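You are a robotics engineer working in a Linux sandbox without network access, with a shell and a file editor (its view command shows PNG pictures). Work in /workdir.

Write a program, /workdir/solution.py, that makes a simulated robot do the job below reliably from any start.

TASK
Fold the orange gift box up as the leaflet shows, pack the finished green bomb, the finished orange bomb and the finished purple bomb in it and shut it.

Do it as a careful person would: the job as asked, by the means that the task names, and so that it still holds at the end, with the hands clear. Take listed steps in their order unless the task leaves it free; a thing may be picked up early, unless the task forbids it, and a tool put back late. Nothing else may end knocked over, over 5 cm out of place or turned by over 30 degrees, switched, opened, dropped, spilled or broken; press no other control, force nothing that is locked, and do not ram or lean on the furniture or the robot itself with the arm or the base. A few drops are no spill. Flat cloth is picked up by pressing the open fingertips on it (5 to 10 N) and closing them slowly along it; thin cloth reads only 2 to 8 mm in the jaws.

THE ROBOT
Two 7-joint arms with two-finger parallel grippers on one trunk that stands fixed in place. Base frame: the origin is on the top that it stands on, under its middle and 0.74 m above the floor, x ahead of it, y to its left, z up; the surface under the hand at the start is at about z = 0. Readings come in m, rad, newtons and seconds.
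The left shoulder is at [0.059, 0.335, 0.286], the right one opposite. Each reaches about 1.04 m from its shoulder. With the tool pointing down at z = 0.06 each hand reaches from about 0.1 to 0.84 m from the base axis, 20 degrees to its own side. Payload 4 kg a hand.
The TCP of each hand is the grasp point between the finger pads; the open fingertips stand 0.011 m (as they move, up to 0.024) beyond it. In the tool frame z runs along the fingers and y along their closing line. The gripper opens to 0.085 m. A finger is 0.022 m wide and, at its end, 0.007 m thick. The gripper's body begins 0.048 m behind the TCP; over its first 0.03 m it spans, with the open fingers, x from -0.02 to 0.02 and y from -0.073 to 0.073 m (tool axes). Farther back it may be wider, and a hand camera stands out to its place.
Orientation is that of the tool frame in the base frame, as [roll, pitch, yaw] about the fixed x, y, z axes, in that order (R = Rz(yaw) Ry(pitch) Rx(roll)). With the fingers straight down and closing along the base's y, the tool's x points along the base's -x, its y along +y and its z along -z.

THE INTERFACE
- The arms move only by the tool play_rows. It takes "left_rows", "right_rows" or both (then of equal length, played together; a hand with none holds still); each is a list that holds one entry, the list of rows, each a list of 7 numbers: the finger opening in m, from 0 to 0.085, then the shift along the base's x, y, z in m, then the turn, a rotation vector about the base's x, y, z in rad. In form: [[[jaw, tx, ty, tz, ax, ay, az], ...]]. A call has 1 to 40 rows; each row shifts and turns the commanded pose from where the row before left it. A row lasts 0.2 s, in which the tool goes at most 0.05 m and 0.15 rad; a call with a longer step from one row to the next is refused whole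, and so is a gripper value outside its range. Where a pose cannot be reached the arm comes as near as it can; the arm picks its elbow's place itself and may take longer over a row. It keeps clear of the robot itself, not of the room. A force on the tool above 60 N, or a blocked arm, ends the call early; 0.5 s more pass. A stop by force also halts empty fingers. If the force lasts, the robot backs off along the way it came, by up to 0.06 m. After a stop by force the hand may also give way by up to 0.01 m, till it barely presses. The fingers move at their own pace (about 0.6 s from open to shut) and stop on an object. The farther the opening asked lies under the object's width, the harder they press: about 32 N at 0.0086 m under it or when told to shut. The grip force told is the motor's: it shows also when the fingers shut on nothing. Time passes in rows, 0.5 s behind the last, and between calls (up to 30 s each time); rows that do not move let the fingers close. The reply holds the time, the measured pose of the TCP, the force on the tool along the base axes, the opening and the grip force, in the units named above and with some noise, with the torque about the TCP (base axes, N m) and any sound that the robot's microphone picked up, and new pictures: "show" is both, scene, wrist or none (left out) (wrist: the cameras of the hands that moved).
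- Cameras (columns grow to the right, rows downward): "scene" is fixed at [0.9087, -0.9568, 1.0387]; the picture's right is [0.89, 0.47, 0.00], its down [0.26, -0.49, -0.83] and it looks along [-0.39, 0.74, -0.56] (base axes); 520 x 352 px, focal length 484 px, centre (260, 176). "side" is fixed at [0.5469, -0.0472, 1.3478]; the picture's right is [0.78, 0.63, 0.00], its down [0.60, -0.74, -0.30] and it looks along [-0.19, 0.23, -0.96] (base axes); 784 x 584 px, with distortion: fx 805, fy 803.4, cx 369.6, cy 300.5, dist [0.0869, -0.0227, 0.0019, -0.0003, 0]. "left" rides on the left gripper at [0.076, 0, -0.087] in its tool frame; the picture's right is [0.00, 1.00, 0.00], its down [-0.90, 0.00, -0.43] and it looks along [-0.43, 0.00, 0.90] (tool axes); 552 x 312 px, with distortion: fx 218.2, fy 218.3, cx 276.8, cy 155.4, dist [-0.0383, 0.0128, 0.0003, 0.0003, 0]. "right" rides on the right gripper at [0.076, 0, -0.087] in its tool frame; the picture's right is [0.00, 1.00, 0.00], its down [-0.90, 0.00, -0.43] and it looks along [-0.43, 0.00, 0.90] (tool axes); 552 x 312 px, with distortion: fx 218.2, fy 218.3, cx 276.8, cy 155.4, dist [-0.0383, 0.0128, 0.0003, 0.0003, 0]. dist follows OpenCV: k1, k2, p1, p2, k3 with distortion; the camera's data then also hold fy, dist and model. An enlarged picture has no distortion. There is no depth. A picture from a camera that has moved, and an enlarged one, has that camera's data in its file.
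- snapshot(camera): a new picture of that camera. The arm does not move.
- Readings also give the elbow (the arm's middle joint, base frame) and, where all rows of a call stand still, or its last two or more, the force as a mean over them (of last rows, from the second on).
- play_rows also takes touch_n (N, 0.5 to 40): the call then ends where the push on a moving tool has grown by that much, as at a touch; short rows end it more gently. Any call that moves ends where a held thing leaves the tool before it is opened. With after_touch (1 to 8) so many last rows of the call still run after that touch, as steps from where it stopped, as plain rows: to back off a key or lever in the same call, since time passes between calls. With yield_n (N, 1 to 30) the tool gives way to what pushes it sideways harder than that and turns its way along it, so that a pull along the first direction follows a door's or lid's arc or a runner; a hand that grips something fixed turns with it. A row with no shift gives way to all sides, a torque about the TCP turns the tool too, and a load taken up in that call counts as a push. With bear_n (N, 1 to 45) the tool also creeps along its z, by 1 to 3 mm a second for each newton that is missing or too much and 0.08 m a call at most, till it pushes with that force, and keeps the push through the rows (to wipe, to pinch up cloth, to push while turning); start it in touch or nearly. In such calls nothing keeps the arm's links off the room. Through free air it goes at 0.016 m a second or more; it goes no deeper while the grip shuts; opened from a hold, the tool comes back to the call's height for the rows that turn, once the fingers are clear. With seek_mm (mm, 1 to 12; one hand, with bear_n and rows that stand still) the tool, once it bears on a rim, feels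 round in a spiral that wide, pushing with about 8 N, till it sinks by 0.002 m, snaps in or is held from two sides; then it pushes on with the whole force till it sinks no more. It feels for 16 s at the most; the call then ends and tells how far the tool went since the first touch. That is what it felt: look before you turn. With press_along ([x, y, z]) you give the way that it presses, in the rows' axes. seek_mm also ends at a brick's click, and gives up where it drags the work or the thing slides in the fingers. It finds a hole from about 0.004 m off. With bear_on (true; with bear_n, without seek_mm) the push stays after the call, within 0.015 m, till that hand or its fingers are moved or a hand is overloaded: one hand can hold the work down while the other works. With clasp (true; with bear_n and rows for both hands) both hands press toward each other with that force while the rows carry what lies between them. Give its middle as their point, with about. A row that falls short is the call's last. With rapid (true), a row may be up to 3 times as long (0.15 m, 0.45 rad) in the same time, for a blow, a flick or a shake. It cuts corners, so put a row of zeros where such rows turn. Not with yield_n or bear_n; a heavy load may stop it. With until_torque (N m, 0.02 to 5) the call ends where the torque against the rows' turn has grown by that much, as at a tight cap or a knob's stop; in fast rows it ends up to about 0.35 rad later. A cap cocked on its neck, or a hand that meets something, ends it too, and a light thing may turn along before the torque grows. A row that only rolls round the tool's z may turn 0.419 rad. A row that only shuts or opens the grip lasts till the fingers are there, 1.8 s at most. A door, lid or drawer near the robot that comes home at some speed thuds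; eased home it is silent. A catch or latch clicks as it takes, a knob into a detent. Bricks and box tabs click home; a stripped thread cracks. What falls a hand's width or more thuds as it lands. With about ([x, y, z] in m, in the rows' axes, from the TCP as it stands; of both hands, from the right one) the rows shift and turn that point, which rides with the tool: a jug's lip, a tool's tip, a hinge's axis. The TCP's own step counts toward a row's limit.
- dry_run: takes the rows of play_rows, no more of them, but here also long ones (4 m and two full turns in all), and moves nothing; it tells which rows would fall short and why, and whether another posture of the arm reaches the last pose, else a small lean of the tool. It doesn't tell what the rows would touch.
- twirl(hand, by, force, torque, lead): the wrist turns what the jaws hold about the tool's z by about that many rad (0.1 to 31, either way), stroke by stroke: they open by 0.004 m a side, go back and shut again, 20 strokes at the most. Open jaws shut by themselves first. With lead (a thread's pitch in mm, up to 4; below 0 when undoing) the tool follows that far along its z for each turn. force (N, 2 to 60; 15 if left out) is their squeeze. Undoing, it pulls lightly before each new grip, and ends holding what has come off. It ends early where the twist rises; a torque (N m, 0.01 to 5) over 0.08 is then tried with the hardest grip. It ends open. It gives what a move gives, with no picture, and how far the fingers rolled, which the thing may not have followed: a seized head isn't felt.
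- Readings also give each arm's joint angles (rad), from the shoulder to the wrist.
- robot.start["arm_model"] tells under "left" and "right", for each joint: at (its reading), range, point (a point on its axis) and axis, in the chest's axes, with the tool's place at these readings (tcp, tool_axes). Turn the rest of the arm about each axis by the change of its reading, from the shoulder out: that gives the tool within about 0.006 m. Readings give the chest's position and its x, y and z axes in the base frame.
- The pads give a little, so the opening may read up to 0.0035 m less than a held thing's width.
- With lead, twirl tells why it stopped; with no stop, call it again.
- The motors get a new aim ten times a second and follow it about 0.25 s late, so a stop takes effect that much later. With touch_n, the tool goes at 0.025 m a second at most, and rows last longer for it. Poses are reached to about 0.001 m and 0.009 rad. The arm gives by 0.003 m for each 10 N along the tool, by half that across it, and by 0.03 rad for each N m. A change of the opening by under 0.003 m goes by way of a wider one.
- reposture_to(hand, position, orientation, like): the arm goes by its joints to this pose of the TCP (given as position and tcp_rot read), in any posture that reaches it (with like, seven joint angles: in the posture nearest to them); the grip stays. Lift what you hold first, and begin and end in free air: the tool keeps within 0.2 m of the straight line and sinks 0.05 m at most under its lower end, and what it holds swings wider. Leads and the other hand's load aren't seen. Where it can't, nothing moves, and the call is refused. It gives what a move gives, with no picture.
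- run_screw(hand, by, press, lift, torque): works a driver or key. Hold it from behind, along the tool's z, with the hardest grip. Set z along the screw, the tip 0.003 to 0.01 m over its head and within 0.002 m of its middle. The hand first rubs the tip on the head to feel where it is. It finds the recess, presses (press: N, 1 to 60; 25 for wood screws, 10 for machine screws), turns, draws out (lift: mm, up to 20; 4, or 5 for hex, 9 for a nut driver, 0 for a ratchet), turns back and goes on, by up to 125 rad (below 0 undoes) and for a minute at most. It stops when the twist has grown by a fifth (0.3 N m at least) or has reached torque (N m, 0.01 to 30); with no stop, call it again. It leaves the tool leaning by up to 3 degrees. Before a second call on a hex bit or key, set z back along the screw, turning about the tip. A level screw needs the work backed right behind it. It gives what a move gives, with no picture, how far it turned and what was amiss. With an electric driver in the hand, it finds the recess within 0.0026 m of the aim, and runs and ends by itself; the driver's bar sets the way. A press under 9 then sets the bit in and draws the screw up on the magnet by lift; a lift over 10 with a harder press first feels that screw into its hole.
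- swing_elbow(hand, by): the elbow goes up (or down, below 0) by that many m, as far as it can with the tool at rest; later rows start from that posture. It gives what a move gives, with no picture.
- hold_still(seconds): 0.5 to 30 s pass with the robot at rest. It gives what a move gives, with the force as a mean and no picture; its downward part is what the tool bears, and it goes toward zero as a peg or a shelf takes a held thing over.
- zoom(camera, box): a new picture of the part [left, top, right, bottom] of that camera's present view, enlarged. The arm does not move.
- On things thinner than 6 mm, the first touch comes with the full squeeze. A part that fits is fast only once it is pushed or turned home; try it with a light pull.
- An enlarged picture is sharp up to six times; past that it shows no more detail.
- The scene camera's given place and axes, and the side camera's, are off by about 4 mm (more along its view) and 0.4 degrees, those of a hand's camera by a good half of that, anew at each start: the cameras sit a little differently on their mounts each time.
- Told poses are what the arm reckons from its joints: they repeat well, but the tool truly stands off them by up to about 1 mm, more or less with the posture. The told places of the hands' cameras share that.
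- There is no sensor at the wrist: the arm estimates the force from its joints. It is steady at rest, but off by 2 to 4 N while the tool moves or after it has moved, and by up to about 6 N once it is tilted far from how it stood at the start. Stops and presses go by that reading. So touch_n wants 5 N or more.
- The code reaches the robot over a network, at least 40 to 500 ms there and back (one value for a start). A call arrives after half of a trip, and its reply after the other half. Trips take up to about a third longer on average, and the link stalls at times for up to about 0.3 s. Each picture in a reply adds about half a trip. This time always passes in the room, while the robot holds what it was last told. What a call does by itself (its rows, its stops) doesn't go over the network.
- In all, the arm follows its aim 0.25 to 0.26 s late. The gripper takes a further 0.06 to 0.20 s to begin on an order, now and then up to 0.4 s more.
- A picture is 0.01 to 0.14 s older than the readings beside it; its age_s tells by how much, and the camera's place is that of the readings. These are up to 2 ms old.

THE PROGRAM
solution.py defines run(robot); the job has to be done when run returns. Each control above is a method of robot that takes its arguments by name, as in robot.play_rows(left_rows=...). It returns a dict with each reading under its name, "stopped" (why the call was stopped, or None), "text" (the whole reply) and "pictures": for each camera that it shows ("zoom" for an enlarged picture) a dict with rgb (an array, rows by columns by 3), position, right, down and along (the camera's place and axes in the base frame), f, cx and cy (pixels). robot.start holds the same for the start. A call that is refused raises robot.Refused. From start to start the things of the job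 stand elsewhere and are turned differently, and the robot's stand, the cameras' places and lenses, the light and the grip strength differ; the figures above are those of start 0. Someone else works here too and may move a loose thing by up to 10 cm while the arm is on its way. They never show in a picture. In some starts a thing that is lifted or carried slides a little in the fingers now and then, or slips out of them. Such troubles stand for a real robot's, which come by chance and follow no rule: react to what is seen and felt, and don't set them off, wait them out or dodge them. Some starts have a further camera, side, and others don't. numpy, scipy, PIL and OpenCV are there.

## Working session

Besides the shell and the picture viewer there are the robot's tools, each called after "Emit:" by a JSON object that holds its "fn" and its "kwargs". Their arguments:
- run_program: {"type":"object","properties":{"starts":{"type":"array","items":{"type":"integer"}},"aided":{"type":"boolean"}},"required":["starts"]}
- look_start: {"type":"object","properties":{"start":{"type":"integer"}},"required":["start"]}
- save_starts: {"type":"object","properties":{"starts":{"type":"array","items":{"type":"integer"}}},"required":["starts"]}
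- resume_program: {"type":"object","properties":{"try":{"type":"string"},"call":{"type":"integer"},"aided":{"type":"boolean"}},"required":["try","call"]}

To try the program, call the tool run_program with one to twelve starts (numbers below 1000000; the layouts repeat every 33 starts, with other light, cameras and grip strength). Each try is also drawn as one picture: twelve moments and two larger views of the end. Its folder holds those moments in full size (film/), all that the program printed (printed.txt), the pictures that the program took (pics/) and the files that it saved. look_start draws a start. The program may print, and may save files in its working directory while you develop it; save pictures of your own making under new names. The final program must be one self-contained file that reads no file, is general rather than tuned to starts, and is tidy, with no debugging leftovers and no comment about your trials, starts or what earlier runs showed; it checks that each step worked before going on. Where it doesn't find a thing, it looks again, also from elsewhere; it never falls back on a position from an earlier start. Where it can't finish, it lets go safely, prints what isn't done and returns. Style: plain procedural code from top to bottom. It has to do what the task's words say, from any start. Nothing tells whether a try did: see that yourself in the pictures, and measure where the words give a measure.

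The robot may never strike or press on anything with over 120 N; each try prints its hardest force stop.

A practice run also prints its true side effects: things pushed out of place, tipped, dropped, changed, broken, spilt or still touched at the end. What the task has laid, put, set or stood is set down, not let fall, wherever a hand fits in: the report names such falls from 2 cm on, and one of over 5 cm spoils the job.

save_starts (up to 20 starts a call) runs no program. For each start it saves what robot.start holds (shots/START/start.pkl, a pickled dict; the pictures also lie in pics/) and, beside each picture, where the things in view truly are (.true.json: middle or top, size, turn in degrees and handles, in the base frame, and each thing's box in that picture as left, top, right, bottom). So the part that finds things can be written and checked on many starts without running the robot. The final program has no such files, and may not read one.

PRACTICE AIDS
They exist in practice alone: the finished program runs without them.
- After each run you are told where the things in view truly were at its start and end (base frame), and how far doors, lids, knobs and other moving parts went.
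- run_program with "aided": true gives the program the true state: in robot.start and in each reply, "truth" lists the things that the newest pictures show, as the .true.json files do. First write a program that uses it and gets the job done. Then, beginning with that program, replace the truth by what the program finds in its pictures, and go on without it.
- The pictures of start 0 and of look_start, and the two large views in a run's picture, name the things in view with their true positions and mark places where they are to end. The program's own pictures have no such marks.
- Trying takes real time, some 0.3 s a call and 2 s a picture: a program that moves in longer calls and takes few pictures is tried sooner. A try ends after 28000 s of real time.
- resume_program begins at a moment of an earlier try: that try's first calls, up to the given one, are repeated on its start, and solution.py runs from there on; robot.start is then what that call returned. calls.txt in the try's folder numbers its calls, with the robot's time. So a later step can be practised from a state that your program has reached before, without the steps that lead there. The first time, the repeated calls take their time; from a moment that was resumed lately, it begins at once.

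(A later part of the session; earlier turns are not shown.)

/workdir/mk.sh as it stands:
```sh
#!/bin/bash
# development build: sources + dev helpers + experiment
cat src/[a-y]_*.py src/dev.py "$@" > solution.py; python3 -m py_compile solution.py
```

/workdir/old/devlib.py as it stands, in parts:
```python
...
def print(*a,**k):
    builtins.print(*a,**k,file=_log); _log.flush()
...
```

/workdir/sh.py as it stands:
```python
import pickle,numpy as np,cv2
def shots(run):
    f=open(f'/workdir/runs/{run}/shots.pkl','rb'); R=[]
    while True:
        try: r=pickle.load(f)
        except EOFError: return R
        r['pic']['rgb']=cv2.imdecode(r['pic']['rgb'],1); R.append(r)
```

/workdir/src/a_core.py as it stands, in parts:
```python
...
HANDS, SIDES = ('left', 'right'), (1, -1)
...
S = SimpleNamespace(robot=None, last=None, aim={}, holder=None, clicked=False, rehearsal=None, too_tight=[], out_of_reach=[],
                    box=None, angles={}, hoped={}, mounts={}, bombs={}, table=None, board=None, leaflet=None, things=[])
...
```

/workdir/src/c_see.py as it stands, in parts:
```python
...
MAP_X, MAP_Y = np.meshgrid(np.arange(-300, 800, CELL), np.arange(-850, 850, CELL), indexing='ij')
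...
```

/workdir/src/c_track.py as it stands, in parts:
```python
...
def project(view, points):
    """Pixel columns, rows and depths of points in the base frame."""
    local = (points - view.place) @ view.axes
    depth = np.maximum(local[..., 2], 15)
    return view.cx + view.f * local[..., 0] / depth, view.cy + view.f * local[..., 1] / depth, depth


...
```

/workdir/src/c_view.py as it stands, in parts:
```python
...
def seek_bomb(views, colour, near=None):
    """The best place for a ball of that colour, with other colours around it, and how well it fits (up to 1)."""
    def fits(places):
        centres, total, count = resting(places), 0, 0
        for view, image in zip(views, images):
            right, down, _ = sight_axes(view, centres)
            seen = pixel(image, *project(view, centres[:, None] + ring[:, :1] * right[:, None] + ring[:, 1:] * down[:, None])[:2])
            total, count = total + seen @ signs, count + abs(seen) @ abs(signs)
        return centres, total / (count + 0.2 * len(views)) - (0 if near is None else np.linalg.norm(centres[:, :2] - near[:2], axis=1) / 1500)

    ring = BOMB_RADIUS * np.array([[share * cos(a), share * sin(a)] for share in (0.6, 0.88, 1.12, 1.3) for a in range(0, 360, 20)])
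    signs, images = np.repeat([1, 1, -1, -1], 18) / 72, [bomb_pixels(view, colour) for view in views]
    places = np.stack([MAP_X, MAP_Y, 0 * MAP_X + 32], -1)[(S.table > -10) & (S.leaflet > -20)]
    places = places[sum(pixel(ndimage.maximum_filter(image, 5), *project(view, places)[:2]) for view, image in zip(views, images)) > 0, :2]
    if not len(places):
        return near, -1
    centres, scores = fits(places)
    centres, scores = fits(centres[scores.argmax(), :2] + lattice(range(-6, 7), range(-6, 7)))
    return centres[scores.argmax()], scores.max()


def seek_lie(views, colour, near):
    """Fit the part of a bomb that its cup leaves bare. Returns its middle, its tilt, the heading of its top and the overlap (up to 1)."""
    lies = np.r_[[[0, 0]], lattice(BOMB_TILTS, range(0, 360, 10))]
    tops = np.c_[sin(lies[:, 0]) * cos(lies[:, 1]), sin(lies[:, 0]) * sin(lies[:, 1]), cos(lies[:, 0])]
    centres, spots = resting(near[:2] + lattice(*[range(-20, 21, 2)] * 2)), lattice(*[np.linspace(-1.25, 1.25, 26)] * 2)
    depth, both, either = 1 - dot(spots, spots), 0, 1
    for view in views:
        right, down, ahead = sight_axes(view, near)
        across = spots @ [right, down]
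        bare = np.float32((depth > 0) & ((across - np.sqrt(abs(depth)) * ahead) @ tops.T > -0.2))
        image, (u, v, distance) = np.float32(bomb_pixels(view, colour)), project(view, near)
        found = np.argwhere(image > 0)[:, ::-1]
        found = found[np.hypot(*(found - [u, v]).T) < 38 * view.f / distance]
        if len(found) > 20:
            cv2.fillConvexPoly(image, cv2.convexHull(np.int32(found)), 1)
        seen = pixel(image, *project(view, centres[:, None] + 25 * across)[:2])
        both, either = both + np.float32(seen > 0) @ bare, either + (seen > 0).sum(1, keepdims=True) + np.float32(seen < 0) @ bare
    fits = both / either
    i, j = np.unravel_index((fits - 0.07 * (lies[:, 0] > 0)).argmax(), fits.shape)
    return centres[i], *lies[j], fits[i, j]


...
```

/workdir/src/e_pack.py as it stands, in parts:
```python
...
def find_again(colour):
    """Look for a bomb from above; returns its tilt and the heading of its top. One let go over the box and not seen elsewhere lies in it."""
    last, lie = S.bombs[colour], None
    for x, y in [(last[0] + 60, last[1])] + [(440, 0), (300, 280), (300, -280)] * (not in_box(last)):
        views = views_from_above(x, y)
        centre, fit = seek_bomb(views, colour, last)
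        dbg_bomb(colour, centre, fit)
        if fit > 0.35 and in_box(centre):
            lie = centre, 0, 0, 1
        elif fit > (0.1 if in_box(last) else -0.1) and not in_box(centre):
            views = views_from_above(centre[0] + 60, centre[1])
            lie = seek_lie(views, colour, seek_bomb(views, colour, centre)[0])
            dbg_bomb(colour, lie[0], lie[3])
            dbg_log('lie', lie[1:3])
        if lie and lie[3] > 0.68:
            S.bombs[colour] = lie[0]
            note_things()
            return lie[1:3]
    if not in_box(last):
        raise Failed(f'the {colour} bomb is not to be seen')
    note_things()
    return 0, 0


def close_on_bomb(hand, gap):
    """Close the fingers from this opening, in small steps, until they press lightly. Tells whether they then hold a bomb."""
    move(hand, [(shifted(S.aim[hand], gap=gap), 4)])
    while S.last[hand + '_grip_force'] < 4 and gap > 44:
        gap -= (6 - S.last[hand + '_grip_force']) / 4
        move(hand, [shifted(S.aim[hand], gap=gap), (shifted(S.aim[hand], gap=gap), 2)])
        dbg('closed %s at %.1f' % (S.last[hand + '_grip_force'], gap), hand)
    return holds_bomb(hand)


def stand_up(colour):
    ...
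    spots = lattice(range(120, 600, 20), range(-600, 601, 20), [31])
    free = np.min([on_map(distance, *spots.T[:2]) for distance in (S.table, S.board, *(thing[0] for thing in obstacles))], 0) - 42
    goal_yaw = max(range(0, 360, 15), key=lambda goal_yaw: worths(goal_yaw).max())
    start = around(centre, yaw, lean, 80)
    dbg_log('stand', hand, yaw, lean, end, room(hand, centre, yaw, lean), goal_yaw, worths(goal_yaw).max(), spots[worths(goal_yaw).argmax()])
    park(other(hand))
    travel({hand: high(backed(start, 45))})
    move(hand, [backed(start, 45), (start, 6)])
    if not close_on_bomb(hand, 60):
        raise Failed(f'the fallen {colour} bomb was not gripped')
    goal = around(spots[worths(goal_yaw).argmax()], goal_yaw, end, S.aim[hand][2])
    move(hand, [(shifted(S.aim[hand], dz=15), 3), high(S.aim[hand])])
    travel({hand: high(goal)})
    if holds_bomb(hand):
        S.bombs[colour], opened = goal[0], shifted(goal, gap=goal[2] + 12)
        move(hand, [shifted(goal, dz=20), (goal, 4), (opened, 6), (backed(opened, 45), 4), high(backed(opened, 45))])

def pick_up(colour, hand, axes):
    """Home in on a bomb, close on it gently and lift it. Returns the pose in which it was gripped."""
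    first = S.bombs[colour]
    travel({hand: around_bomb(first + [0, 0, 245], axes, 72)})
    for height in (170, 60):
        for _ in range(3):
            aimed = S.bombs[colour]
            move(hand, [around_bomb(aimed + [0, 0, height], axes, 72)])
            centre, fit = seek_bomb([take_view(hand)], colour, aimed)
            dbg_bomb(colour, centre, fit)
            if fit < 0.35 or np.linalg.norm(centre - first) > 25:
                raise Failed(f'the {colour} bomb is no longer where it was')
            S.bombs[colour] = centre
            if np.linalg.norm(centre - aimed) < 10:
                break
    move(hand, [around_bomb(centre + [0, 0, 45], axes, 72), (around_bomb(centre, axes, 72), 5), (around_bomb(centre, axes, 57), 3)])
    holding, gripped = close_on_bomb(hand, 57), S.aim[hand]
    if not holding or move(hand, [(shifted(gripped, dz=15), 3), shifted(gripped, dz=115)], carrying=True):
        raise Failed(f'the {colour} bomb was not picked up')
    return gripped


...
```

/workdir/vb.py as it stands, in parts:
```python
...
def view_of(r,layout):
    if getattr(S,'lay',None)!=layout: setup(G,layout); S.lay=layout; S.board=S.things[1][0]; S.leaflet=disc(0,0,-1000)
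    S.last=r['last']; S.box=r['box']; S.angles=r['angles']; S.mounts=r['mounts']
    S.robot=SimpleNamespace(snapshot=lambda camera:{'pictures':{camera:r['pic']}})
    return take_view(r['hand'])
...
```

```bash
cd /workdir; for s in 100 101 103 109 114 122; do echo "=== $s"; sed -n '/bomb green/,$p' runs/063_start$s/log.txt | sed -E 's/ \[[0-9]+ -?[0-9]+ -?[0-9]+\].*//' | cut -c1-170 | awk '/^closed/{printf "%s/%s ", $2,$4; c=1; next} {if(c){print ""; c=0} print}'; done
```

```text
=== 100
  #9 bomb green 0.74 [277.  147.   37.5] err [ 1.  -1.  -0.5]
  #10 bomb green 0.76 [276.  147.   37.5] err [ 0.  -1.  -0.5]
0.1/55.5 0.2/54.0 0.0/52.6 0.1/51.1 2.0/49.6 4.1/48.6 
  #12 bomb green 0.40 [280.  135.   37.5] err [-2.   1.   2.5]
  #14 bomb green 0.84 [281.  135.   37.5] err [-1.   1.   2.5]
  lie (np.float64(110.0), np.float64(320.0))
STATE green [282. 134.  35.] tilt 109 seen 110.0
  #16 bomb green 0.43 [279.  135.   37.5] err [-3.   1.   2.5]
  #18 bomb green 0.83 [280.  135.   37.5] err [-2.   1.   2.5]
  lie (np.float64(110.0), np.float64(320.0))
  stand right 500.0 55 -45.0 56.724620831567975 165 20.49493342269408 [380.  60.  31.]
0.0/58.5 0.0/57.0 0.0/55.5 0.1/54.0 4.8/52.5 
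  #20 bomb green 0.62 [371.   63.   25.5] err [ 1.  -1.  -3.5]
  #22 bomb green 0.90 [370.   64.   25.5] err [ 0.   0.  -3.5]
  lie (np.float64(0.0), np.float64(0.0))
STATE green [370.  64.  29.] tilt 0 seen 0.0
  #23 bomb orange 0.78 [246.  230.   37.5] err [ 4.  -1.  -0.5]
  #24 bomb orange 0.80 [246.  231.   37.5] err [ 4.   0.  -0.5]
0.1/55.5 0.1/54.0 0.0/52.6 1.2/51.1 3.7/49.9 4.0/49.3 
  STOP a pose is out of reach right hand out of reach, approached as far as the arm can: row 5 (row 5: the arm would meet the other arm; short by 0.003 m and 0.14 rad)
  STOP a pose is out of reach right hand out of reach, approached as far as the arm can: row 5 (row 5: the arm would meet the other arm; short by 0.014 m and 0.0 rad)
  STOP a pose is out of reach right hand out of reach, approached as far as the arm can: row 1 (row 1: the arm would meet the other arm; short by 0.014 m and 0.0 rad)
  STOP a pose is out of reach right hand out of reach, approached as far as the arm can: row 1 (row 1: the arm would meet the other arm; short by 0.014 m and 0.0 rad)
  home refused left it found no way there; nothing moved
  #26 bomb orange 0.72 [275.  223.   37.5] err [ 2.   0.  -0.5]
  #28 bomb orange 0.89 [274.  222.   37.5] err [ 1.  -1.  -0.5]
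  lie (np.float64(0.0), np.float64(0.0))
STATE orange [273. 223.  38.] tilt 0 seen 0.0
=== 101
  #9 bomb green 0.74 [177.  159.   37.5] err [ 1.   0.  -0.5]
  #10 bomb green 0.81 [176.  159.   37.5] err [ 0.   0.  -0.5]
0.1/55.5 0.1/54.0 0.0/52.6 0.1/51.1 1.7/49.6 5.1/48.5 
  STOP a pose is out of reach right hand out of reach, approached as far as the arm can: row 9 (row 9: joint 6 at its end (1 is at the shoulder); short by 0.007 m and 0.0
  STOP a pose is out of reach right hand out of reach, approached as far as the arm can: row 2 (row 2: joint 6 at its end (1 is at the shoulder); short by 0.012 m and 0.0
  #12 bomb green 0.31 [179.  109.   37.5] err [ 3.  -6.   2.5]
  #14 bomb green 0.84 [175.  115.   37.5] err [-1.   0.   2.5]
  lie (np.float64(110.0), np.float64(290.0))
STATE green [176. 115.  35.] tilt 109 seen 110.0
  #16 bomb green 0.42 [175.  114.   37.5] err [-1.  -1.   2.5]
  #18 bomb green 0.84 [175.  116.   37.5] err [-1.   1.   2.5]
  lie (np.float64(110.0), np.float64(280.0))
  stand left 280.0 -35 55.0 18.124410850892787 195 18.712229942867005 [220.   0.  31.]
0.1/58.5 0.1/57.0 0.0/55.6 0.7/54.1 4.3/52.7 
  #20 bomb green 0.69 [239.    9.   25.5] err [ 1.  -1.  -0.5]
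  #22 bomb green 0.89 [238.    9.   25.5] err [ 0.  -1.  -0.5]
  lie (np.float64(0.0), np.float64(0.0))
STATE green [238.  10.  26.] tilt 0 seen 0.0
  #23 bomb orange 0.76 [266.  173.   37.5] err [ 2.  -4.  -0.5]
  #24 bomb orange 0.83 [266.  175.   37.5] err [ 2.  -2.  -0.5]
0.1/55.5 0.1/54.0 0.1/52.6 1.3/51.1 2.9/49.9 5.6/49.1 
  SOUND heard: thud
  STOP a pose is out of reach right hand out of reach, approached as far as the arm can: row 5 (row 5: joint 6 at its end (1 is at the shoulder); short by 0.015 m and 0.0
  STOP a pose is out of reach right hand out of reach, approached as far as the arm can: row 3 (row 3: joint 6 at its end (1 is at the shoulder); short by 0.005 m and 0.0
  STOP a pose is out of reach right hand out of reach, approached as far as the arm can: row 2 (row 2: joint 6 at its end (1 is at the shoulder); short by 0.005 m and 0.0
  #26 bomb orange -0.09 [-178.  -121.    25.5] err [-337.    30.   742.5]
  #28 bomb orange 0.62 [-184.   -97.    25.5] err [-343.    54.   742.5]
  lie (np.float64(0.0), np.float64(0.0))
  #30 bomb orange 0.34 [207.  411.   25.5] err [ 48.  562.  742.5]
  #32 bomb orange 0.93 [-168.  -373.    25.5] err [-327.  -222.   742.5]
  lie (np.float64(0.0), np.float64(0.0))
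STATE orange [ 159. -151. -717.] tilt 113 seen 0.0
=== 103
  #9 bomb green 0.69 [241.  179.   37.5] err [ 2.   0.  -0.5]
  #10 bomb green 0.71 [240.  178.   37.5] err [ 1.  -1.  -0.5]
0.2/55.5 0.0/54.0 0.0/52.5 0.2/51.0 0.2/49.6 5.4/48.1 
  #12 bomb green 0.40 [257.  234.   37.5] err [-3.   1.   0.5]
  #14 bomb green 0.81 [255.  236.   37.5] err [-5.   3.   0.5]
  lie (np.float64(110.0), np.float64(310.0))
STATE green [260. 233.  37.] tilt 105 seen 110.0
  #16 bomb green 0.43 [257.  235.   37.5] err [-3.   2.   0.5]
  #18 bomb green 0.81 [255.  237.   37.5] err [-5.   4.   0.5]
  lie (np.float64(110.0), np.float64(300.0))
  stand left 300.0 -5 55.0 0.03447251418763386 225 17.5680481476571 [360. 100.  31.]
0.1/58.5 0.0/57.0 0.0/55.5 0.0/54.0 3.2/52.5 6.1/51.8 
  #20 bomb green 0.57 [356.  101.   25.5] err [-2.   2.  -2.5]
  #22 bomb green 0.88 [358.  103.   25.5] err [ 0.   4.  -2.5]
  lie (np.float64(62.0), np.float64(240.0))
STATE green [358.  99.  28.] tilt 58 seen 62.0
  #24 bomb green 0.54 [357.  101.   25.5] err [-1.   2.  -2.5]
  #26 bomb green 0.87 [358.  103.   25.5] err [ 0.   4.  -2.5]
  lie (np.float64(62.0), np.float64(250.0))
  stand left 250.0 -35 27.0 26.807439083311692 255 24.652705803430514 [360. 100.  31.]
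0.1/58.6 0.1/57.1 0.1/55.7 0.1/54.2 3.5/52.7 4.4/52.1 
  #28 bomb green 0.72 [361.  104.   25.5] err [-1.   1.  -0.5]
  #30 bomb green 0.93 [361.  104.   25.5] err [-1.   1.  -0.5]
  lie (np.float64(0.0), np.float64(0.0))
STATE green [362. 103.  26.] tilt 0 seen 0.0
  #31 bomb orange 0.77 [315.  224.   37.5] err [ 0.   1.  -0.5]
  #32 bomb orange 0.77 [312.  223.   37.5] err [-3.   0.  -0.5]
0.0/55.5 0.4/54.0 0.5/52.6 0.7/51.2 0.5/49.9 4.0/48.5 
  STOP a pose is out of reach right hand out of reach, approached as far as the arm can: row 11 (row 11: joint 6 at its end (1 is at the shoulder); short by 0.016 m and 0
  STOP a pose is out of reach right hand out of reach, approached as far as the arm can: row 3 (row 3: joint 6 at its end (1 is at the shoulder); short by 0.007 m and 0.0
  home refused left it found no way there; nothing moved
  #34 bomb orange 0.74 [295.  218.   37.5] err [-1.   1.  -2.5]
  #36 bomb orange 0.93 [294.  217.   37.5] err [-2.   0.  -2.5]
  lie (np.float64(0.0), np.float64(0.0))
STATE orange [296. 217.  40.] tilt 58 seen 0.0
=== 109
  #9 bomb green 0.71 [196.  299.   37.5] err [ 0.  -3.  -0.5]
  #10 bomb green 0.76 [195.  299.   37.5] err [-1.  -3.  -0.5]
0.1/55.5 0.1/54.0 0.0/52.6 0.1/51.1 2.2/49.6 4.7/48.6 
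  STOP a pose is out of reach right hand out of reach, approached as far as the arm can: row 5 (row 5: the arm would meet the other arm; short by 0.002 m and 0.105 rad)
  STOP a pose is out of reach right hand out of reach, approached as far as the arm can: row 4 (row 4: the arm would meet the other arm; short by 0.01 m and 0.0 rad)
  STOP a pose is out of reach right hand out of reach, approached as far as the arm can: row 1 (row 1: the arm would meet the other arm; short by 0.015 m and 0.0 rad)
  STOP a pose is out of reach right hand out of reach, approached as far as the arm can: row 1 (row 1: the arm would meet the other arm; short by 0.015 m and 0.0 rad)
  home refused left it found no way there; nothing moved
  home refused left it found no way there; nothing moved
  home refused left it found no way there; nothing moved
  #12 bomb green 0.26 [343.  224.   25.5] err [0.  0.  2.5]
  #14 bomb green 0.78 [344.  225.   25.5] err [1.  1.  2.5]
  lie (np.float64(110.0), np.float64(210.0))
STATE green [343. 224.  23.] tilt 109 seen 110.0
  #16 bomb green 0.26 [337.  226.   25.5] err [-6.   2.   2.5]
  #18 bomb green 0.77 [345.  226.   25.5] err [2.  2.  2.5]
  lie (np.float64(110.0), np.float64(210.0))
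  stand right 390.0 35 -45.0 13.52683209061533 330 16.2849349243843 [300.   0.  31.]
0.0/58.5 0.0/57.0 0.0/55.5 0.7/54.0 5.0/52.7 
  #20 bomb green 0.71 [323.  -12.   25.5] err [-1.   0.  -0.5]
  #22 bomb green 0.88 [323.  -12.   25.5] err [-1.   0.  -0.5]
  lie (np.float64(0.0), np.float64(0.0))
STATE green [324. -12.  26.] tilt 0 seen 0.0
  #23 bomb orange 0.75 [202.  209.   37.5] err [ 0.  -3.  -0.5]
  #24 bomb orange 0.78 [201.  209.   37.5] err [-1.  -3.  -0.5]
0.1/55.5 0.1/54.0 0.2/52.6 2.0/51.1 3.2/50.1 6.2/49.4 
  STOP a pose is out of reach right hand out of reach, approached as far as the arm can: row 4 (row 4: the arm would meet the other arm; short by 0.003 m and 0.07 rad)
  STOP a pose is out of reach right hand out of reach, approached as far as the arm can: row 5 (row 5: the arm would meet the other arm; short by 0.008 m and 0.0 rad)
  STOP a pose is out of reach right hand out of reach, approached as far as the arm can: row 1 (row 1: the arm would meet the other arm; short by 0.014 m and 0.0 rad)
  STOP a pose is out of reach right hand out of reach, approached as far as the arm can: row 1 (row 1: the arm would meet the other arm; short by 0.014 m and 0.0 rad)
  home refused left it found no way there; nothing moved
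  #26 bomb orange 0.72 [204.  185.   37.5] err [ 2.   1.  -0.5]
  #28 bomb orange 0.91 [204.  183.   37.5] err [ 2.  -1.  -0.5]
  lie (np.float64(0.0), np.float64(0.0))
STATE orange [202. 184.  38.] tilt 0 seen 0.0
=== 114
  #9 bomb green 0.76 [205.  135.   37.5] err [ 1.   0.  -0.5]
  #10 bomb green 0.76 [201.  135.   37.5] err [-3.   0.  -0.5]
0.0/55.5 0.0/54.0 0.1/52.5 0.1/51.0 2.4/49.5 6.4/48.6 
  #12 bomb green 0.43 [290.  123.   25.5] err [-3.  -1.  -2.5]
  #14 bomb green 0.82 [296.  121.   25.5] err [ 3.  -3.  -2.5]
  lie (np.float64(62.0), np.float64(160.0))
STATE green [293. 124.  28.] tilt 58 seen 62.0
  #16 bomb green 0.46 [291.  123.   25.5] err [-2.  -1.  -2.5]
  #18 bomb green 0.82 [296.  123.   25.5] err [ 3.  -1.  -2.5]
  lie (np.float64(62.0), np.float64(170.0))
  stand right 350.0 25 -37.0 28.35934745860675 330 23.38919586467011 [320. 100.  31.]
0.1/58.5 0.3/57.0 0.1/55.6 0.4/54.1 5.4/52.7 
  #20 bomb green 0.71 [323.  101.   25.5] err [ 2.   0.  -0.5]
  #22 bomb green 0.93 [321.  101.   25.5] err [ 0.   0.  -0.5]
  lie (np.float64(0.0), np.float64(0.0))
STATE green [321. 101.  26.] tilt 0 seen 0.0
  #23 bomb orange 0.82 [118.  161.   37.5] err [-1.  -3.  -0.5]
  #24 bomb orange 0.77 [118.  165.   37.5] err [-1.   1.  -0.5]
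0.1/55.5 0.1/54.0 0.2/52.6 0.9/51.1 5.5/49.8 
  #26 bomb orange 0.20 [ 78.  196.   37.5] err [-10.    6.    2.5]
  #28 bomb orange 0.65 [ 87.  191.   37.5] err [-1.   1.   2.5]
  lie (np.float64(110.0), np.float64(170.0))
  #30 bomb orange 0.07 [205.  404.   25.5] err [117.  214.   -9.5]
  #32 bomb orange 0.15 [ 64.  209.   37.5] err [-24.   19.    2.5]
  lie (np.float64(110.0), np.float64(220.0))
  #34 bomb orange 0.05 [ 46.  184.   37.5] err [-42.   -6.    2.5]
  #36 bomb orange 0.58 [ 87.  191.   37.5] err [-1.   1.   2.5]
  lie (np.float64(110.0), np.float64(170.0))
  #38 bomb orange 0.17 [ 64.  176.   37.5] err [-24.  -14.    2.5]
  #40 bomb orange 0.51 [ 86.  192.   37.5] err [-2.   2.   2.5]
  lie (np.float64(110.0), np.float64(170.0))
FAILED the orange bomb is not to be seen
=== 122
  #9 bomb green 0.67 [ 98.  576.   37.5] err [ 2.   2.  -0.5]
  #10 bomb green 0.72 [ 98.  577.   37.5] err [ 2.   3.  -0.5]
0.1/55.5 0.0/54.0 0.1/52.5 0.0/51.0 2.2/49.5 8.3/48.6 
  STOP a pose is out of reach left hand out of reach, approached as far as the arm can: row 1 (row 1: joint 4 at its end (1 is at the shoulder); short by 0.035 m and 0.0 
  SOUND heard: thud
  #12 bomb green 0.67 [116.  583.   37.5] err [-1.   0.  -0.5]
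  #14 bomb green 0.89 [120.  581.   37.5] err [ 3.  -2.  -0.5]
  lie (np.float64(0.0), np.float64(0.0))
STATE green [117. 583.  38.] tilt 0 seen 0.0
  #15 bomb orange 0.75 [188.  552.   37.5] err [ 4.  -1.  -0.5]
  #16 bomb orange 0.81 [188.  550.   37.5] err [ 4.  -3.  -0.5]
0.0/55.5 0.1/54.0 0.0/52.5 0.0/51.0 2.9/49.5 6.0/48.8 
  #18 bomb orange 0.76 [210.  553.   37.5] err [ 3.  -3.  -0.5]
  #20 bomb orange 0.89 [210.  553.   37.5] err [ 3.  -3.  -0.5]
  lie (np.float64(0.0), np.float64(0.0))
STATE orange [207. 556.  38.] tilt 0 seen 0.0
```

```bash
cd /workdir && cat > vb4.py <<'E'
from vb import *
R=shots('063_start101'); ims=[]
for i in (30,31):
    r=R[i]; v=view_of(r,2); im=np.ascontiguousarray(np.uint8(v.rgb.clip(0,255))[...,::-1]); u,w,_=project(v,np.array([-168,-373,25.])); cv2.circle(im,(int(u),int(w)),25,(255,0,0),1); ims.append(im)
R=shots('063_start114'); im2=[]
for i in (26,27):
    r=R[i]; v=view_of(r,15); im=np.ascontiguousarray(np.uint8(v.rgb.clip(0,255))[...,::-1]); u,w,_=project(v,np.array([88,190,35.])); cv2.circle(im,(int(u),int(w)),25,(255,0,0),1); im2.append(im)
cv2.imwrite('v/a.png',cv2.resize(np.vstack([np.hstack(ims),np.hstack(im2)]),None,fx=1.5,fy=1.5,interpolation=cv2.INTER_CUBIC))
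E
python3 vb4.py
```

```text
(no output)
```

View /workdir/v/a.png

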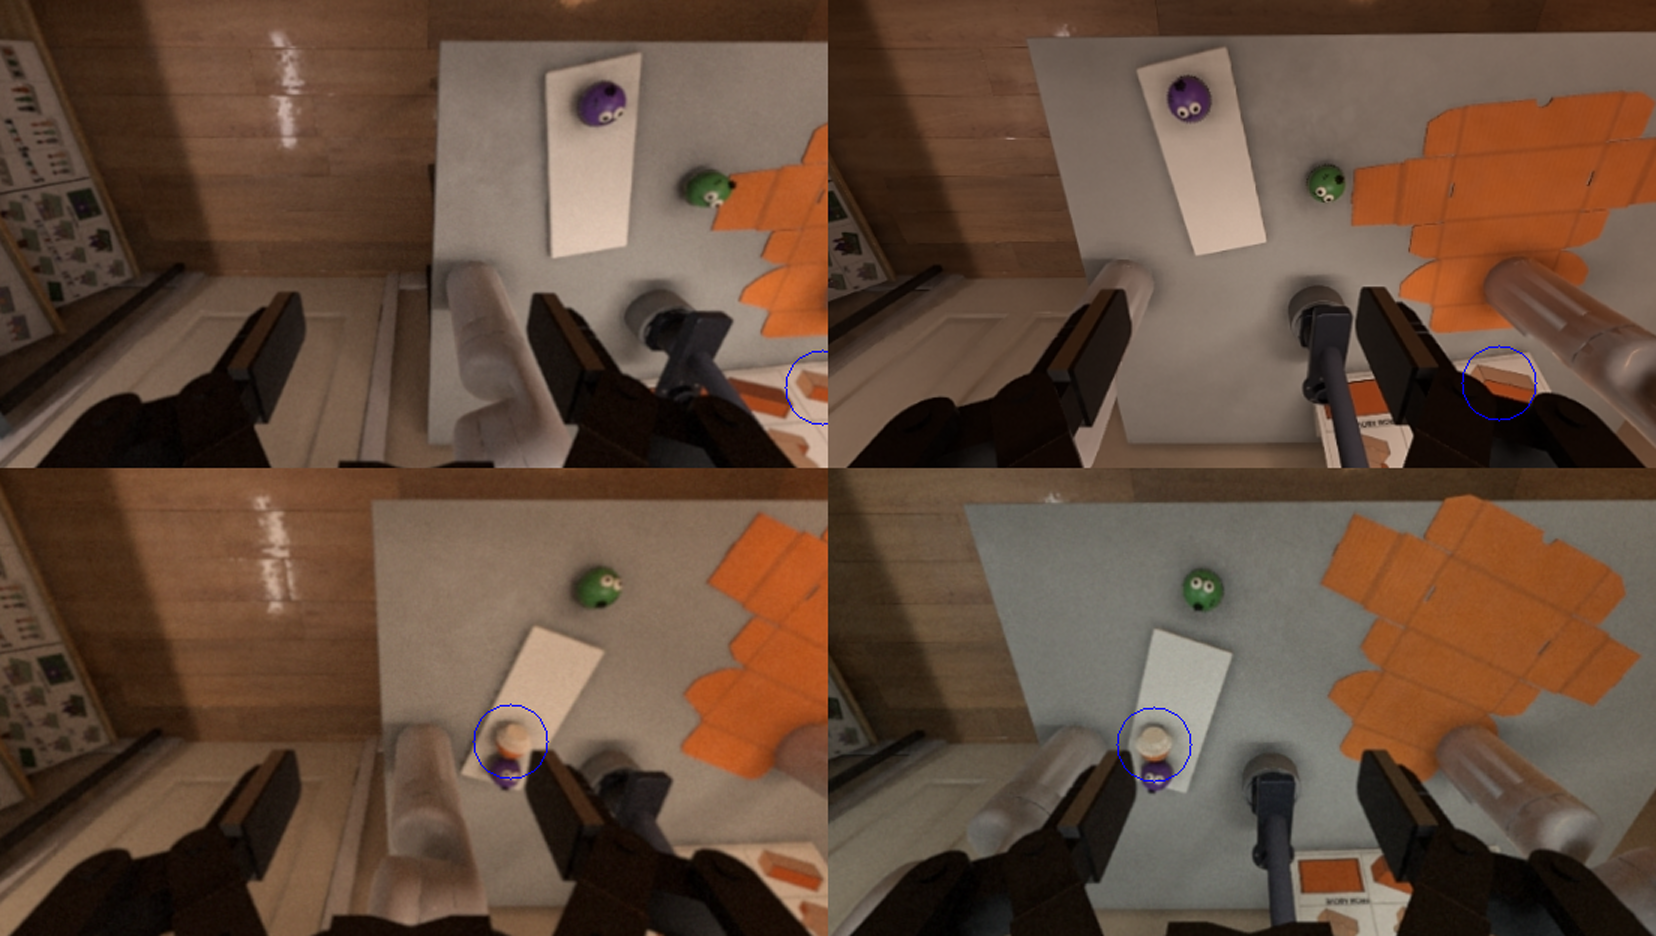

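```bash
cd /workdir && python3 - <<'E'
def sub(path, a, b):
    s=open(path).read(); assert s.count(a)==1, (path,a); open(path,'w').write(s.replace(a,b))
sub('src/c_view.py',"[(S.table > -10) & (S.leaflet > -20)]","[(S.table > -10) & (S.leaflet > -20) & (MAP_X > -50)]")
sub('src/c_view.py',"+ np.float32(seen < 0) @ bare","+ np.float32((seen < 0) + 0.2 * (seen == 0)) @ bare")
sub('src/e_pack.py',"lie[3] > 0.68","lie[3] > 0.56")
sub('src/e_pack.py',"""    while S.last[hand + '_grip_force'] < 4 and gap > 44:
        gap -= (6 - S.last[hand + '_grip_force']) / 4
""","""    while S.last[hand + '_grip_force'] < 3.8 and gap > 44:
        gap -= 1.1 - S.last[hand + '_grip_force'] / 5
""")
sub('src/e_pack.py',"close_on_bomb(hand, 60)","close_on_bomb(hand, 57)")
sub('src/e_pack.py',"close_on_bomb(hand, 57), S.aim","close_on_bomb(hand, 54.5), S.aim")
E
cat > vb5.py <<'E'
from vb import *
for st in (100,101,103,109,114,122):
    R=shots(f'063_start{st}'); lay=st%33
    for i in range(10,len(R)-1):
        r,q=R[i:i+2]
        if (r['hand'],q['hand'])!=HANDS or r['last']['clock']!=q['last']['clock'] or r['last']['left_position'][2]<.35: continue
        V=[view_of(r,lay),view_of(q,lay)]; out=''
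        for c,P in q['truth']['bombs'].items():
            if c=='purple' or P[2]<0: continue
            near,fit=seek_bomb(V,c,P); cen,t,h,f=seek_lie(V,c,near)
            out+='  %s z%.0f ring %.2f e%.0f lie %.2f e%.0f t%.0f'%(c[0],P[2],fit,np.linalg.norm((near-P)[:2]),f,np.linalg.norm((cen-P)[:2]),t)
        print(st,i,out)
E
python3 vb5.py; ./mk.sh watch.py; python3 mock.py 057_start46 | tail -3
```

```text
100 10   g z35 ring 0.40 e2 lie 0.85 e2 t110  o z38 ring 0.74 e1 lie 0.92 e1 t0
100 12   g z35 ring 0.42 e2 lie 0.83 e2 t110  o z38 ring 0.73 e3 lie 0.91 e2 t0
100 14   g z35 ring 0.43 e3 lie 0.83 e3 t110  o z38 ring 0.73 e2 lie 0.93 e2 t0
100 16   g z35 ring 0.42 e2 lie 0.84 e2 t110  o z38 ring 0.72 e1 lie 0.92 e2 t0
100 18   g z29 ring 0.64 e0 lie 0.89 e0 t0  o z38 ring 0.73 e1 lie 0.88 e1 t0
100 20   g z29 ring 0.69 e0 lie 0.90 e0 t0  o z38 ring 0.73 e1 lie 0.91 e4 t0
100 24   g z29 ring 0.57 e3 lie 0.88 e1 t0  o z38 ring 0.73 e2 lie 0.90 e2 t0
100 26   g z29 ring 0.64 e2 lie 0.90 e1 t0  o z38 ring 0.73 e1 lie 0.89 e1 t0
101 10   g z35 ring 0.34 e7 lie 0.83 e1 t110  o z38 ring 0.70 e2 lie 0.87 e0 t0
101 12   g z35 ring 0.40 e1 lie 0.83 e1 t110  o z38 ring 0.67 e3 lie 0.85 e1 t0
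101 14   g z35 ring 0.42 e1 lie 0.82 e1 t110  o z38 ring 0.67 e3 lie 0.85 e1 t0
101 16   g z35 ring 0.40 e1 lie 0.84 e1 t110  o z38 ring 0.68 e1 lie 0.85 e1 t0
101 18   g z26 ring 0.69 e1 lie 0.89 e1 t0  o z38 ring 0.70 e3 lie 0.84 e3 t0
101 20   g z26 ring 0.69 e1 lie 0.89 e1 t0  o z38 ring 0.70 e4 lie 0.84 e2 t0
101 24   g z26 ring 0.66 e0 lie 0.86 e2 t0
101 26   g z26 ring 0.68 e0 lie 0.86 e2 t0
101 28   g z26 ring 0.70 e1 lie 0.88 e1 t0
101 30   g z26 ring 0.69 e1 lie 0.91 e1 t0
103 10   g z37 ring 0.44 e3 lie 0.83 e6 t110  o z38 ring 0.67 e2 lie 0.88 e2 t0
103 12   g z37 ring 0.41 e4 lie 0.81 e6 t110  o z38 ring 0.68 e1 lie 0.87 e1 t0
103 14   g z37 ring 0.43 e4 lie 0.83 e6 t110  o z38 ring 0.68 e2 lie 0.87 e2 t0
103 16   g z37 ring 0.41 e4 lie 0.81 e6 t110  o z38 ring 0.68 e0 lie 0.88 e0 t0
103 18   g z28 ring 0.58 e3 lie 0.88 e4 t62  o z38 ring 0.74 e2 lie 0.89 e2 t0
103 20   g z28 ring 0.58 e3 lie 0.88 e4 t62  o z38 ring 0.73 e3 lie 0.86 e1 t0
103 22   g z28 ring 0.55 e3 lie 0.88 e5 t62  o z38 ring 0.74 e3 lie 0.87 e1 t0
103 24   g z28 ring 0.55 e2 lie 0.87 e4 t62  o z38 ring 0.73 e3 lie 0.87 e1 t0
103 26   g z26 ring 0.72 e1 lie 0.93 e1 t0  o z38 ring 0.72 e3 lie 0.88 e1 t0
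103 28   g z26 ring 0.72 e1 lie 0.93 e1 t0  o z38 ring 0.74 e3 lie 0.89 e1 t0
103 32   g z26 ring 0.69 e0 lie 0.92 e2 t0  o z40 ring 0.75 e1 lie 0.91 e3 t0
103 34   g z26 ring 0.69 e1 lie 0.91 e1 t0  o z40 ring 0.78 e2 lie 0.93 e2 t0
109 10   g z23 ring 0.36 e0 lie 0.83 e2 t110  o z38 ring 0.74 e0 lie 0.94 e0 t0
109 12   g z23 ring 0.30 e1 lie 0.78 e1 t110  o z38 ring 0.75 e0 lie 0.89 e2 t0
109 14   g z23 ring 0.26 e6 lie 0.76 e2 t110  o z38 ring 0.76 e1 lie 0.88 e2 t0
109 16   g z23 ring 0.27 e1 lie 0.75 e2 t110  o z38 ring 0.76 e2 lie 0.91 e2 t0
109 18   g z26 ring 0.72 e1 lie 0.90 e1 t0  o z38 ring 0.75 e1 lie 0.90 e1 t0
109 20   g z26 ring 0.68 e1 lie 0.88 e1 t0  o z38 ring 0.75 e1 lie 0.91 e1 t0
109 24   g z26 ring 0.70 e3 lie 0.93 e1 t0  o z38 ring 0.74 e2 lie 0.91 e0 t0
109 26   g z26 ring 0.69 e0 lie 0.93 e0 t0  o z38 ring 0.73 e2 lie 0.92 e0 t0
114 10   g z28 ring 0.49 e1 lie 0.85 e5 t62  o z38 ring 0.72 e1 lie 0.90 e1 t0
114 12   g z28 ring 0.45 e4 lie 0.82 e4 t62  o z38 ring 0.66 e1 lie 0.78 e4 t0
114 14   g z28 ring 0.46 e2 lie 0.82 e4 t62  o z38 ring 0.65 e1 lie 0.77 e5 t0
114 16   g z28 ring 0.47 e6 lie 0.82 e3 t62  o z38 ring 0.66 e2 lie 0.76 e2 t0
114 18   g z26 ring 0.72 e2 lie 0.93 e0 t0  o z38 ring 0.63 e1 lie 0.78 e3 t0
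114 20   g z26 ring 0.73 e2 lie 0.93 e0 t0  o z38 ring 0.63 e0 lie 0.78 e3 t0
114 24   g z26 ring 0.69 e1 lie 0.90 e1 t0  o z35 ring 0.23 e12 lie 0.39 e2 t110
114 26   g z26 ring 0.67 e1 lie 0.90 e1 t0  o z35 ring 0.10 e24 lie 0.60 e1 t110
114 28   g z26 ring 0.73 e1 lie 0.91 e1 t0  o z35 ring 0.06 e243 lie 0.11 e262 t110
114 30   g z26 ring 0.64 e1 lie 0.89 e2 t0  o z35 ring 0.08 e42 lie 0.14 e30 t110
114 32   g z26 ring 0.65 e1 lie 0.90 e1 t0  o z35 ring 0.08 e42 lie 0.15 e29 t110
114 34   g z26 ring 0.68 e1 lie 0.90 e1 t0  o z35 ring 0.18 e23 lie 0.53 e1 t110
114 36   g z26 ring 0.72 e0 lie 0.89 e2 t0  o z35 ring 0.19 e27 lie 0.44 e6 t110
114 38   g z26 ring 0.69 e1 lie 0.90 e1 t0  o z35 ring 0.20 e20 lie 0.45 e3 t110
122 10   g z38 ring 0.69 e0 lie 0.90 e3 t0  o z38 ring 0.76 e2 lie 0.90 e4 t0
122 12   g z38 ring 0.70 e0 lie 0.89 e3 t0  o z38 ring 0.76 e4 lie 0.86 e4 t0
122 16   g z38 ring 0.70 e2 lie 0.89 e3 t0  o z38 ring 0.77 e4 lie 0.90 e4 t0
122 18   g z38 ring 0.70 e2 lie 0.89 e3 t0  o z38 ring 0.78 e4 lie 0.89 e4 t0
The box is folded, packed and shut.
cpu 29.100854635238647 clock 937.9000000000005 pictures 119
```

```bash
cd /workdir && sed -i 's/lie\[3\] > 0.56/lie[3] > 0.45/' src/e_pack.py && ./mk.sh watch.py && mkdir -p old/src_064 && cp src/* old/src_064/
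```

```text
(no output)
```

Emit:
{"fn": "run_program", "kwargs": {"starts": [146,157,160,161,142,154,163,150,162,139,148,158], "aided": true}}

```text
start 146: the program ran to its end; ended at 570 s after 173 calls; force stops 0; side effects: none; picture: runs/064_start146/film.png
truly, at the start (base frame, m): orange gift box middle [0.204, -0.101, 0.001], turned 58.0 degrees; finished green bomb middle [0.393, 0.2, 0.038], turned -130.0 degrees; orange gift box inside top [0.201, -0.099, 0.003], turned 58.0 degrees; finished orange bomb middle [0.451, 0.131, 0.038], turned -152.0 degrees; finished purple bomb middle [0.509, 0.062, 0.038], turned -135.0 degrees; gift board middle [0.451, 0.131, 0.006], turned -140.0 degrees; orange gift box right inner wall middle [0.32, 0.081, 0.001], turned to -0.0 degrees (shut 90.0, open 0.0); orange gift box right front ear middle [0.343, -0.039, 0.001], turned to -0.0 degrees (shut 90.0, open 0.0); orange gift box front wall middle [0.276, -0.146, 0.001], turned to 0.0 degrees (shut 90.0, open 0.0); orange gift box right wall top middle [0.3, 0.05, 0.001], turned to -0.0 degrees (shut 90.0, open 0.0); orange gift box right outer wall middle [0.28, 0.019, 0.001], turned to -0.0 degrees (shut 90.0, open 0.0); orange gift box left front ear middle [0.207, -0.253, 0.001], turned to -0.0 degrees (shut 90.0, open 0.0); orange gift box right back ear middle [0.201, 0.051, 0.001], turned to 0.0 degrees (shut 90.0, open 0.0)
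truly, at the end (base frame, m): orange gift box middle [0.253, -0.185, 0.01], turned 49.0 degrees; finished green bomb middle [0.393, 0.2, 0.038], turned -130.0 degrees; orange gift box inside top [0.25, -0.182, 0.01], turned 49.0 degrees; finished orange bomb middle [0.451, 0.131, 0.038], turned -152.0 degrees; finished purple bomb middle [0.509, 0.062, 0.038], turned -135.0 degrees; orange gift box front wall middle [0.311, -0.235, 0.04], turned to 31.4 degrees (shut 90.0, open 0.0); orange gift box left front ear middle [0.227, -0.33, 0.04], turned to -0.0 degrees (shut 90.0, open 0.0); orange gift box right front ear middle [0.393, -0.138, 0.04], turned to 0.0 degrees (shut 90.0, open 0.0); gift board middle [0.451, 0.131, 0.006], turned -140.0 degrees; orange gift box left outer wall middle [0.161, -0.292, 0.01], turned to 0.2 degrees (shut 90.0, open 0.0); orange gift box left wall top middle [0.137, -0.32, 0.01], turned to 0.0 degrees (shut 90.0, open 0.0); orange gift box right outer wall middle [0.346, -0.078, 0.01], turned to 0.2 degrees (shut 90.0, open 0.0); orange gift box left inner wall middle [0.113, -0.347, 0.01], turned to -0.1 degrees (shut 90.0, open 0.0); orange gift box right wall top middle [0.37, -0.05, 0.01], turned to -0.9 degrees (shut 90.0, open 0.0); orange gift box back wall middle [0.189, -0.129, 0.002], turned to 11.0 degrees (shut 90.0, open 0.0); orange gift box left back ear middle [0.108, -0.226, 0.003], turned to 1.1 degrees (shut 90.0, open 0.0)
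truly, parts that move: orange gift box right inner wall turns from 90 (shut) to 0 (open) degrees: -0 at the start, -0.6 to 1.5 on the way, 0.2 at the end; orange gift box right front ear turns from 90 (shut) to 0 (open) degrees: -0 at the start, -0 to -0 on the way, 0 at the end; orange gift box front wall turns from 90 (shut) to 0 (open) degrees: 0 at the start, 0 to 63.6 on the way, 31.4 at the end; orange gift box right wall top turns from 90 (shut) to 0 (open) degrees: -0 at the start, -1.4 to -0 on the way, -0.9 at the end; orange gift box right outer wall turns from 90 (shut) to 0 (open) degrees: -0 at the start, -0.1 to 0.4 on the way, 0.2 at the end; orange gift box left front ear turns from 90 (shut) to 0 (open) degrees: -0 at the start, -0 to -0 on the way, -0 at the end; orange gift box right back ear turns from 90 (shut) to 0 (open) degrees: 0 at the start, 0 to 0.3 on the way, 0.2 at the end; orange gift box left outer wall turns from 90 (shut) to 0 (open) degrees: -0 at the start, -0 to 0.5 on the way, 0.2 at the end
Not done: standing the back wall up and all that follows it.

start 157: the program ran to its end; ended at 410 s after 156 calls; force stops 0; side effects: none; picture: runs/064_start157/film.png
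truly, at the start (base frame, m): orange gift box middle [0.168, -0.054, 0.001], turned 68.0 degrees; finished green bomb middle [0.414, 0.087, 0.038], turned 23.0 degrees; orange gift box inside top [0.164, -0.053, 0.003], turned 68.0 degrees; finished orange bomb middle [0.395, 0.175, 0.038], turned 1.0 degrees; finished purple bomb middle [0.375, 0.263, 0.038], turned 18.0 degrees; gift board middle [0.395, 0.175, 0.006], turned 13.0 degrees; orange gift box right front ear middle [0.293, 0.031, 0.001], turned to -0.0 degrees (shut 90.0, open 0.0); orange gift box front wall middle [0.247, -0.086, 0.001], turned to 0.0 degrees (shut 90.0, open 0.0); orange gift box right outer wall middle [0.221, 0.077, 0.001], turned to -0.0 degrees (shut 90.0, open 0.0); orange gift box right wall top middle [0.235, 0.111, 0.001], turned to -0.0 degrees (shut 90.0, open 0.0); orange gift box right inner wall middle [0.249, 0.145, 0.001], turned to -0.0 degrees (shut 90.0, open 0.0); orange gift box left front ear middle [0.198, -0.203, 0.001], turned to -0.0 degrees (shut 90.0, open 0.0); orange gift box right back ear middle [0.138, 0.095, 0.001], turned to 0.0 degrees (shut 90.0, open 0.0); orange gift box back wall middle [0.088, -0.022, 0.001], turned to -0.0 degrees (shut 90.0, open 0.0); orange gift box left outer wall middle [0.114, -0.185, 0.001], turned to -0.0 degrees (shut 90.0, open 0.0)
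truly, at the end (base frame, m): orange gift box middle [0.238, -0.206, 0.009], turned 50.0 degrees; finished green bomb middle [0.414, 0.087, 0.038], turned 23.0 degrees; orange gift box inside top [0.235, -0.203, 0.009], turned 50.0 degrees; finished orange bomb middle [0.395, 0.175, 0.038], turned 1.0 degrees; finished purple bomb middle [0.375, 0.263, 0.038], turned 18.0 degrees; orange gift box front wall middle [0.297, -0.256, 0.037], turned to 30.1 degrees (shut 90.0, open 0.0); orange gift box left front ear middle [0.214, -0.352, 0.036], turned to 0.0 degrees (shut 90.0, open 0.0); orange gift box right front ear middle [0.378, -0.158, 0.036], turned to 0.0 degrees (shut 90.0, open 0.0); gift board middle [0.395, 0.175, 0.006], turned 13.0 degrees; orange gift box left outer wall middle [0.146, -0.314, 0.009], turned to 0.3 degrees (shut 90.0, open 0.0); orange gift box right outer wall middle [0.329, -0.098, 0.009], turned to 0.1 degrees (shut 90.0, open 0.0); orange gift box left wall top middle [0.122, -0.342, 0.009], turned to -0.8 degrees (shut 90.0, open 0.0); orange gift box right wall top middle [0.353, -0.069, 0.009], turned to -0.1 degrees (shut 90.0, open 0.0); orange gift box back wall middle [0.173, -0.151, 0.001], turned to 8.2 degrees (shut 90.0, open 0.0); orange gift box left inner wall middle [0.099, -0.37, 0.008], turned to -0.4 degrees (shut 90.0, open 0.0); orange gift box right inner wall middle [0.376, -0.042, 0.009], turned to 0.1 degrees (shut 90.0, open 0.0)
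truly, parts that move: orange gift box right front ear turns from 90 (shut) to 0 (open) degrees: -0 at the start, -0.1 to -0 on the way, 0 at the end; orange gift box front wall turns from 90 (shut) to 0 (open) degrees: 0 at the start, -0.1 to 39.7 on the way, 30.1 at the end; orange gift box right outer wall turns from 90 (shut) to 0 (open) degrees: -0 at the start, -0 to 0.1 on the way, 0.1 at the end; orange gift box right wall top turns from 90 (shut) to 0 (open) degrees: -0 at the start, -0.4 to -0 on the way, -0.1 at the end; orange gift box right inner wall turns from 90 (shut) to 0 (open) degrees: -0 at the start, -0 to 0.5 on the way, 0.1 at the end; orange gift box left front ear turns from 90 (shut) to 0 (open) degrees: -0 at the start, -0.1 to -0 on the way, 0 at the end; orange gift box right back ear turns from 90 (shut) to 0 (open) degrees: 0 at the start, 0 to 0.3 on the way, 0.3 at the end; orange gift box back wall turns from 90 (shut) to 0 (open) degrees: -0 at the start, -0.1 to 8.2 on the way, 8.2 at the end
Not done: creasing the back wall and all that follows it.

start 160: the program ran to its end; ended at 1090 s after 370 calls; force stops 1, the hardest at 65 N; side effects: giftbox on the floor; picture: runs/064_start160/film.png
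truly, at the start (base frame, m): orange gift box middle [0.175, -0.195, 0.001], turned 59.0 degrees; finished green bomb middle [0.312, 0.305, 0.038], turned -121.0 degrees; orange gift box inside top [0.172, -0.193, 0.003], turned 59.0 degrees; finished orange bomb middle [0.38, 0.246, 0.038], turned -143.0 degrees; finished purple bomb middle [0.449, 0.188, 0.038], turned -126.0 degrees; orange gift box right front ear middle [0.312, -0.131, 0.001], turned to -0.0 degrees (shut 90.0, open 0.0); gift board middle [0.38, 0.246, 0.006], turned -131.0 degrees; orange gift box front wall middle [0.248, -0.24, 0.001], turned to -0.0 degrees (shut 90.0, open 0.0); orange gift box right outer wall middle [0.248, -0.074, 0.001], turned to -0.0 degrees (shut 90.0, open 0.0); orange gift box right wall top middle [0.268, -0.043, 0.001], turned to -0.0 degrees (shut 90.0, open 0.0); orange gift box right inner wall middle [0.286, -0.012, 0.001], turned to -0.0 degrees (shut 90.0, open 0.0); orange gift box right back ear middle [0.169, -0.043, 0.001], turned to 0.0 degrees (shut 90.0, open 0.0); orange gift box left front ear middle [0.181, -0.347, 0.001], turned to -0.0 degrees (shut 90.0, open 0.0); orange gift box back wall middle [0.102, -0.151, 0.001], turned to -0.0 degrees (shut 90.0, open 0.0)
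truly, at the end (base frame, m): orange gift box middle [0.189, -0.168, -0.732], turned -122.0 degrees; finished green bomb middle [0.312, 0.305, 0.038], turned -121.0 degrees; orange gift box inside top [0.193, -0.17, -0.731], turned -122.0 degrees; finished orange bomb middle [0.38, 0.246, 0.038], turned -143.0 degrees; finished purple bomb middle [0.449, 0.188, 0.038], turned -126.0 degrees; gift board middle [0.38, 0.246, 0.006], turned -131.0 degrees
truly, parts that move: orange gift box right front ear turns from 90 (shut) to 0 (open) degrees: -0 at the start, -0 to 1.3 on the way, 1.1 at the end; orange gift box front wall turns from 90 (shut) to 0 (open) degrees: -0 at the start, -0.1 to 65.2 on the way, 31.2 at the end; orange gift box right outer wall turns from 90 (shut) to 0 (open) degrees: -0 at the start, -4.8 to 0.4 on the way, -3.8 at the end; orange gift box right wall top turns from 90 (shut) to 0 (open) degrees: -0 at the start, -1.6 to 1.9 on the way, -1.6 at the end; orange gift box right inner wall turns from 90 (shut) to 0 (open) degrees: -0 at the start, -1.6 to 0.5 on the way, -1.6 at the end; orange gift box right back ear turns from 90 (shut) to 0 (open) degrees: 0 at the start, 0 to 1.3 on the way, 1.1 at the end; orange gift box left front ear turns from 90 (shut) to 0 (open) degrees: -0 at the start, -0 to 0.1 on the way, 0 at the end; orange gift box back wall turns from 90 (shut) to 0 (open) degrees: -0 at the start, -0.2 to 39.4 on the way, 8.3 at the end
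Trouble in standing the back wall up: stopped in row 36 (right hand): the force on the tool passed its limit at 65 N (the readings are from after the stop); the commanded pose is now the measured one
Not done: finding the box again and all that follows it.

start 161: the program ran to its end; ended at 1314 s after 372 calls; force stops 1, the hardest at 70 N; side effects: none; picture: runs/064_start161/film.png
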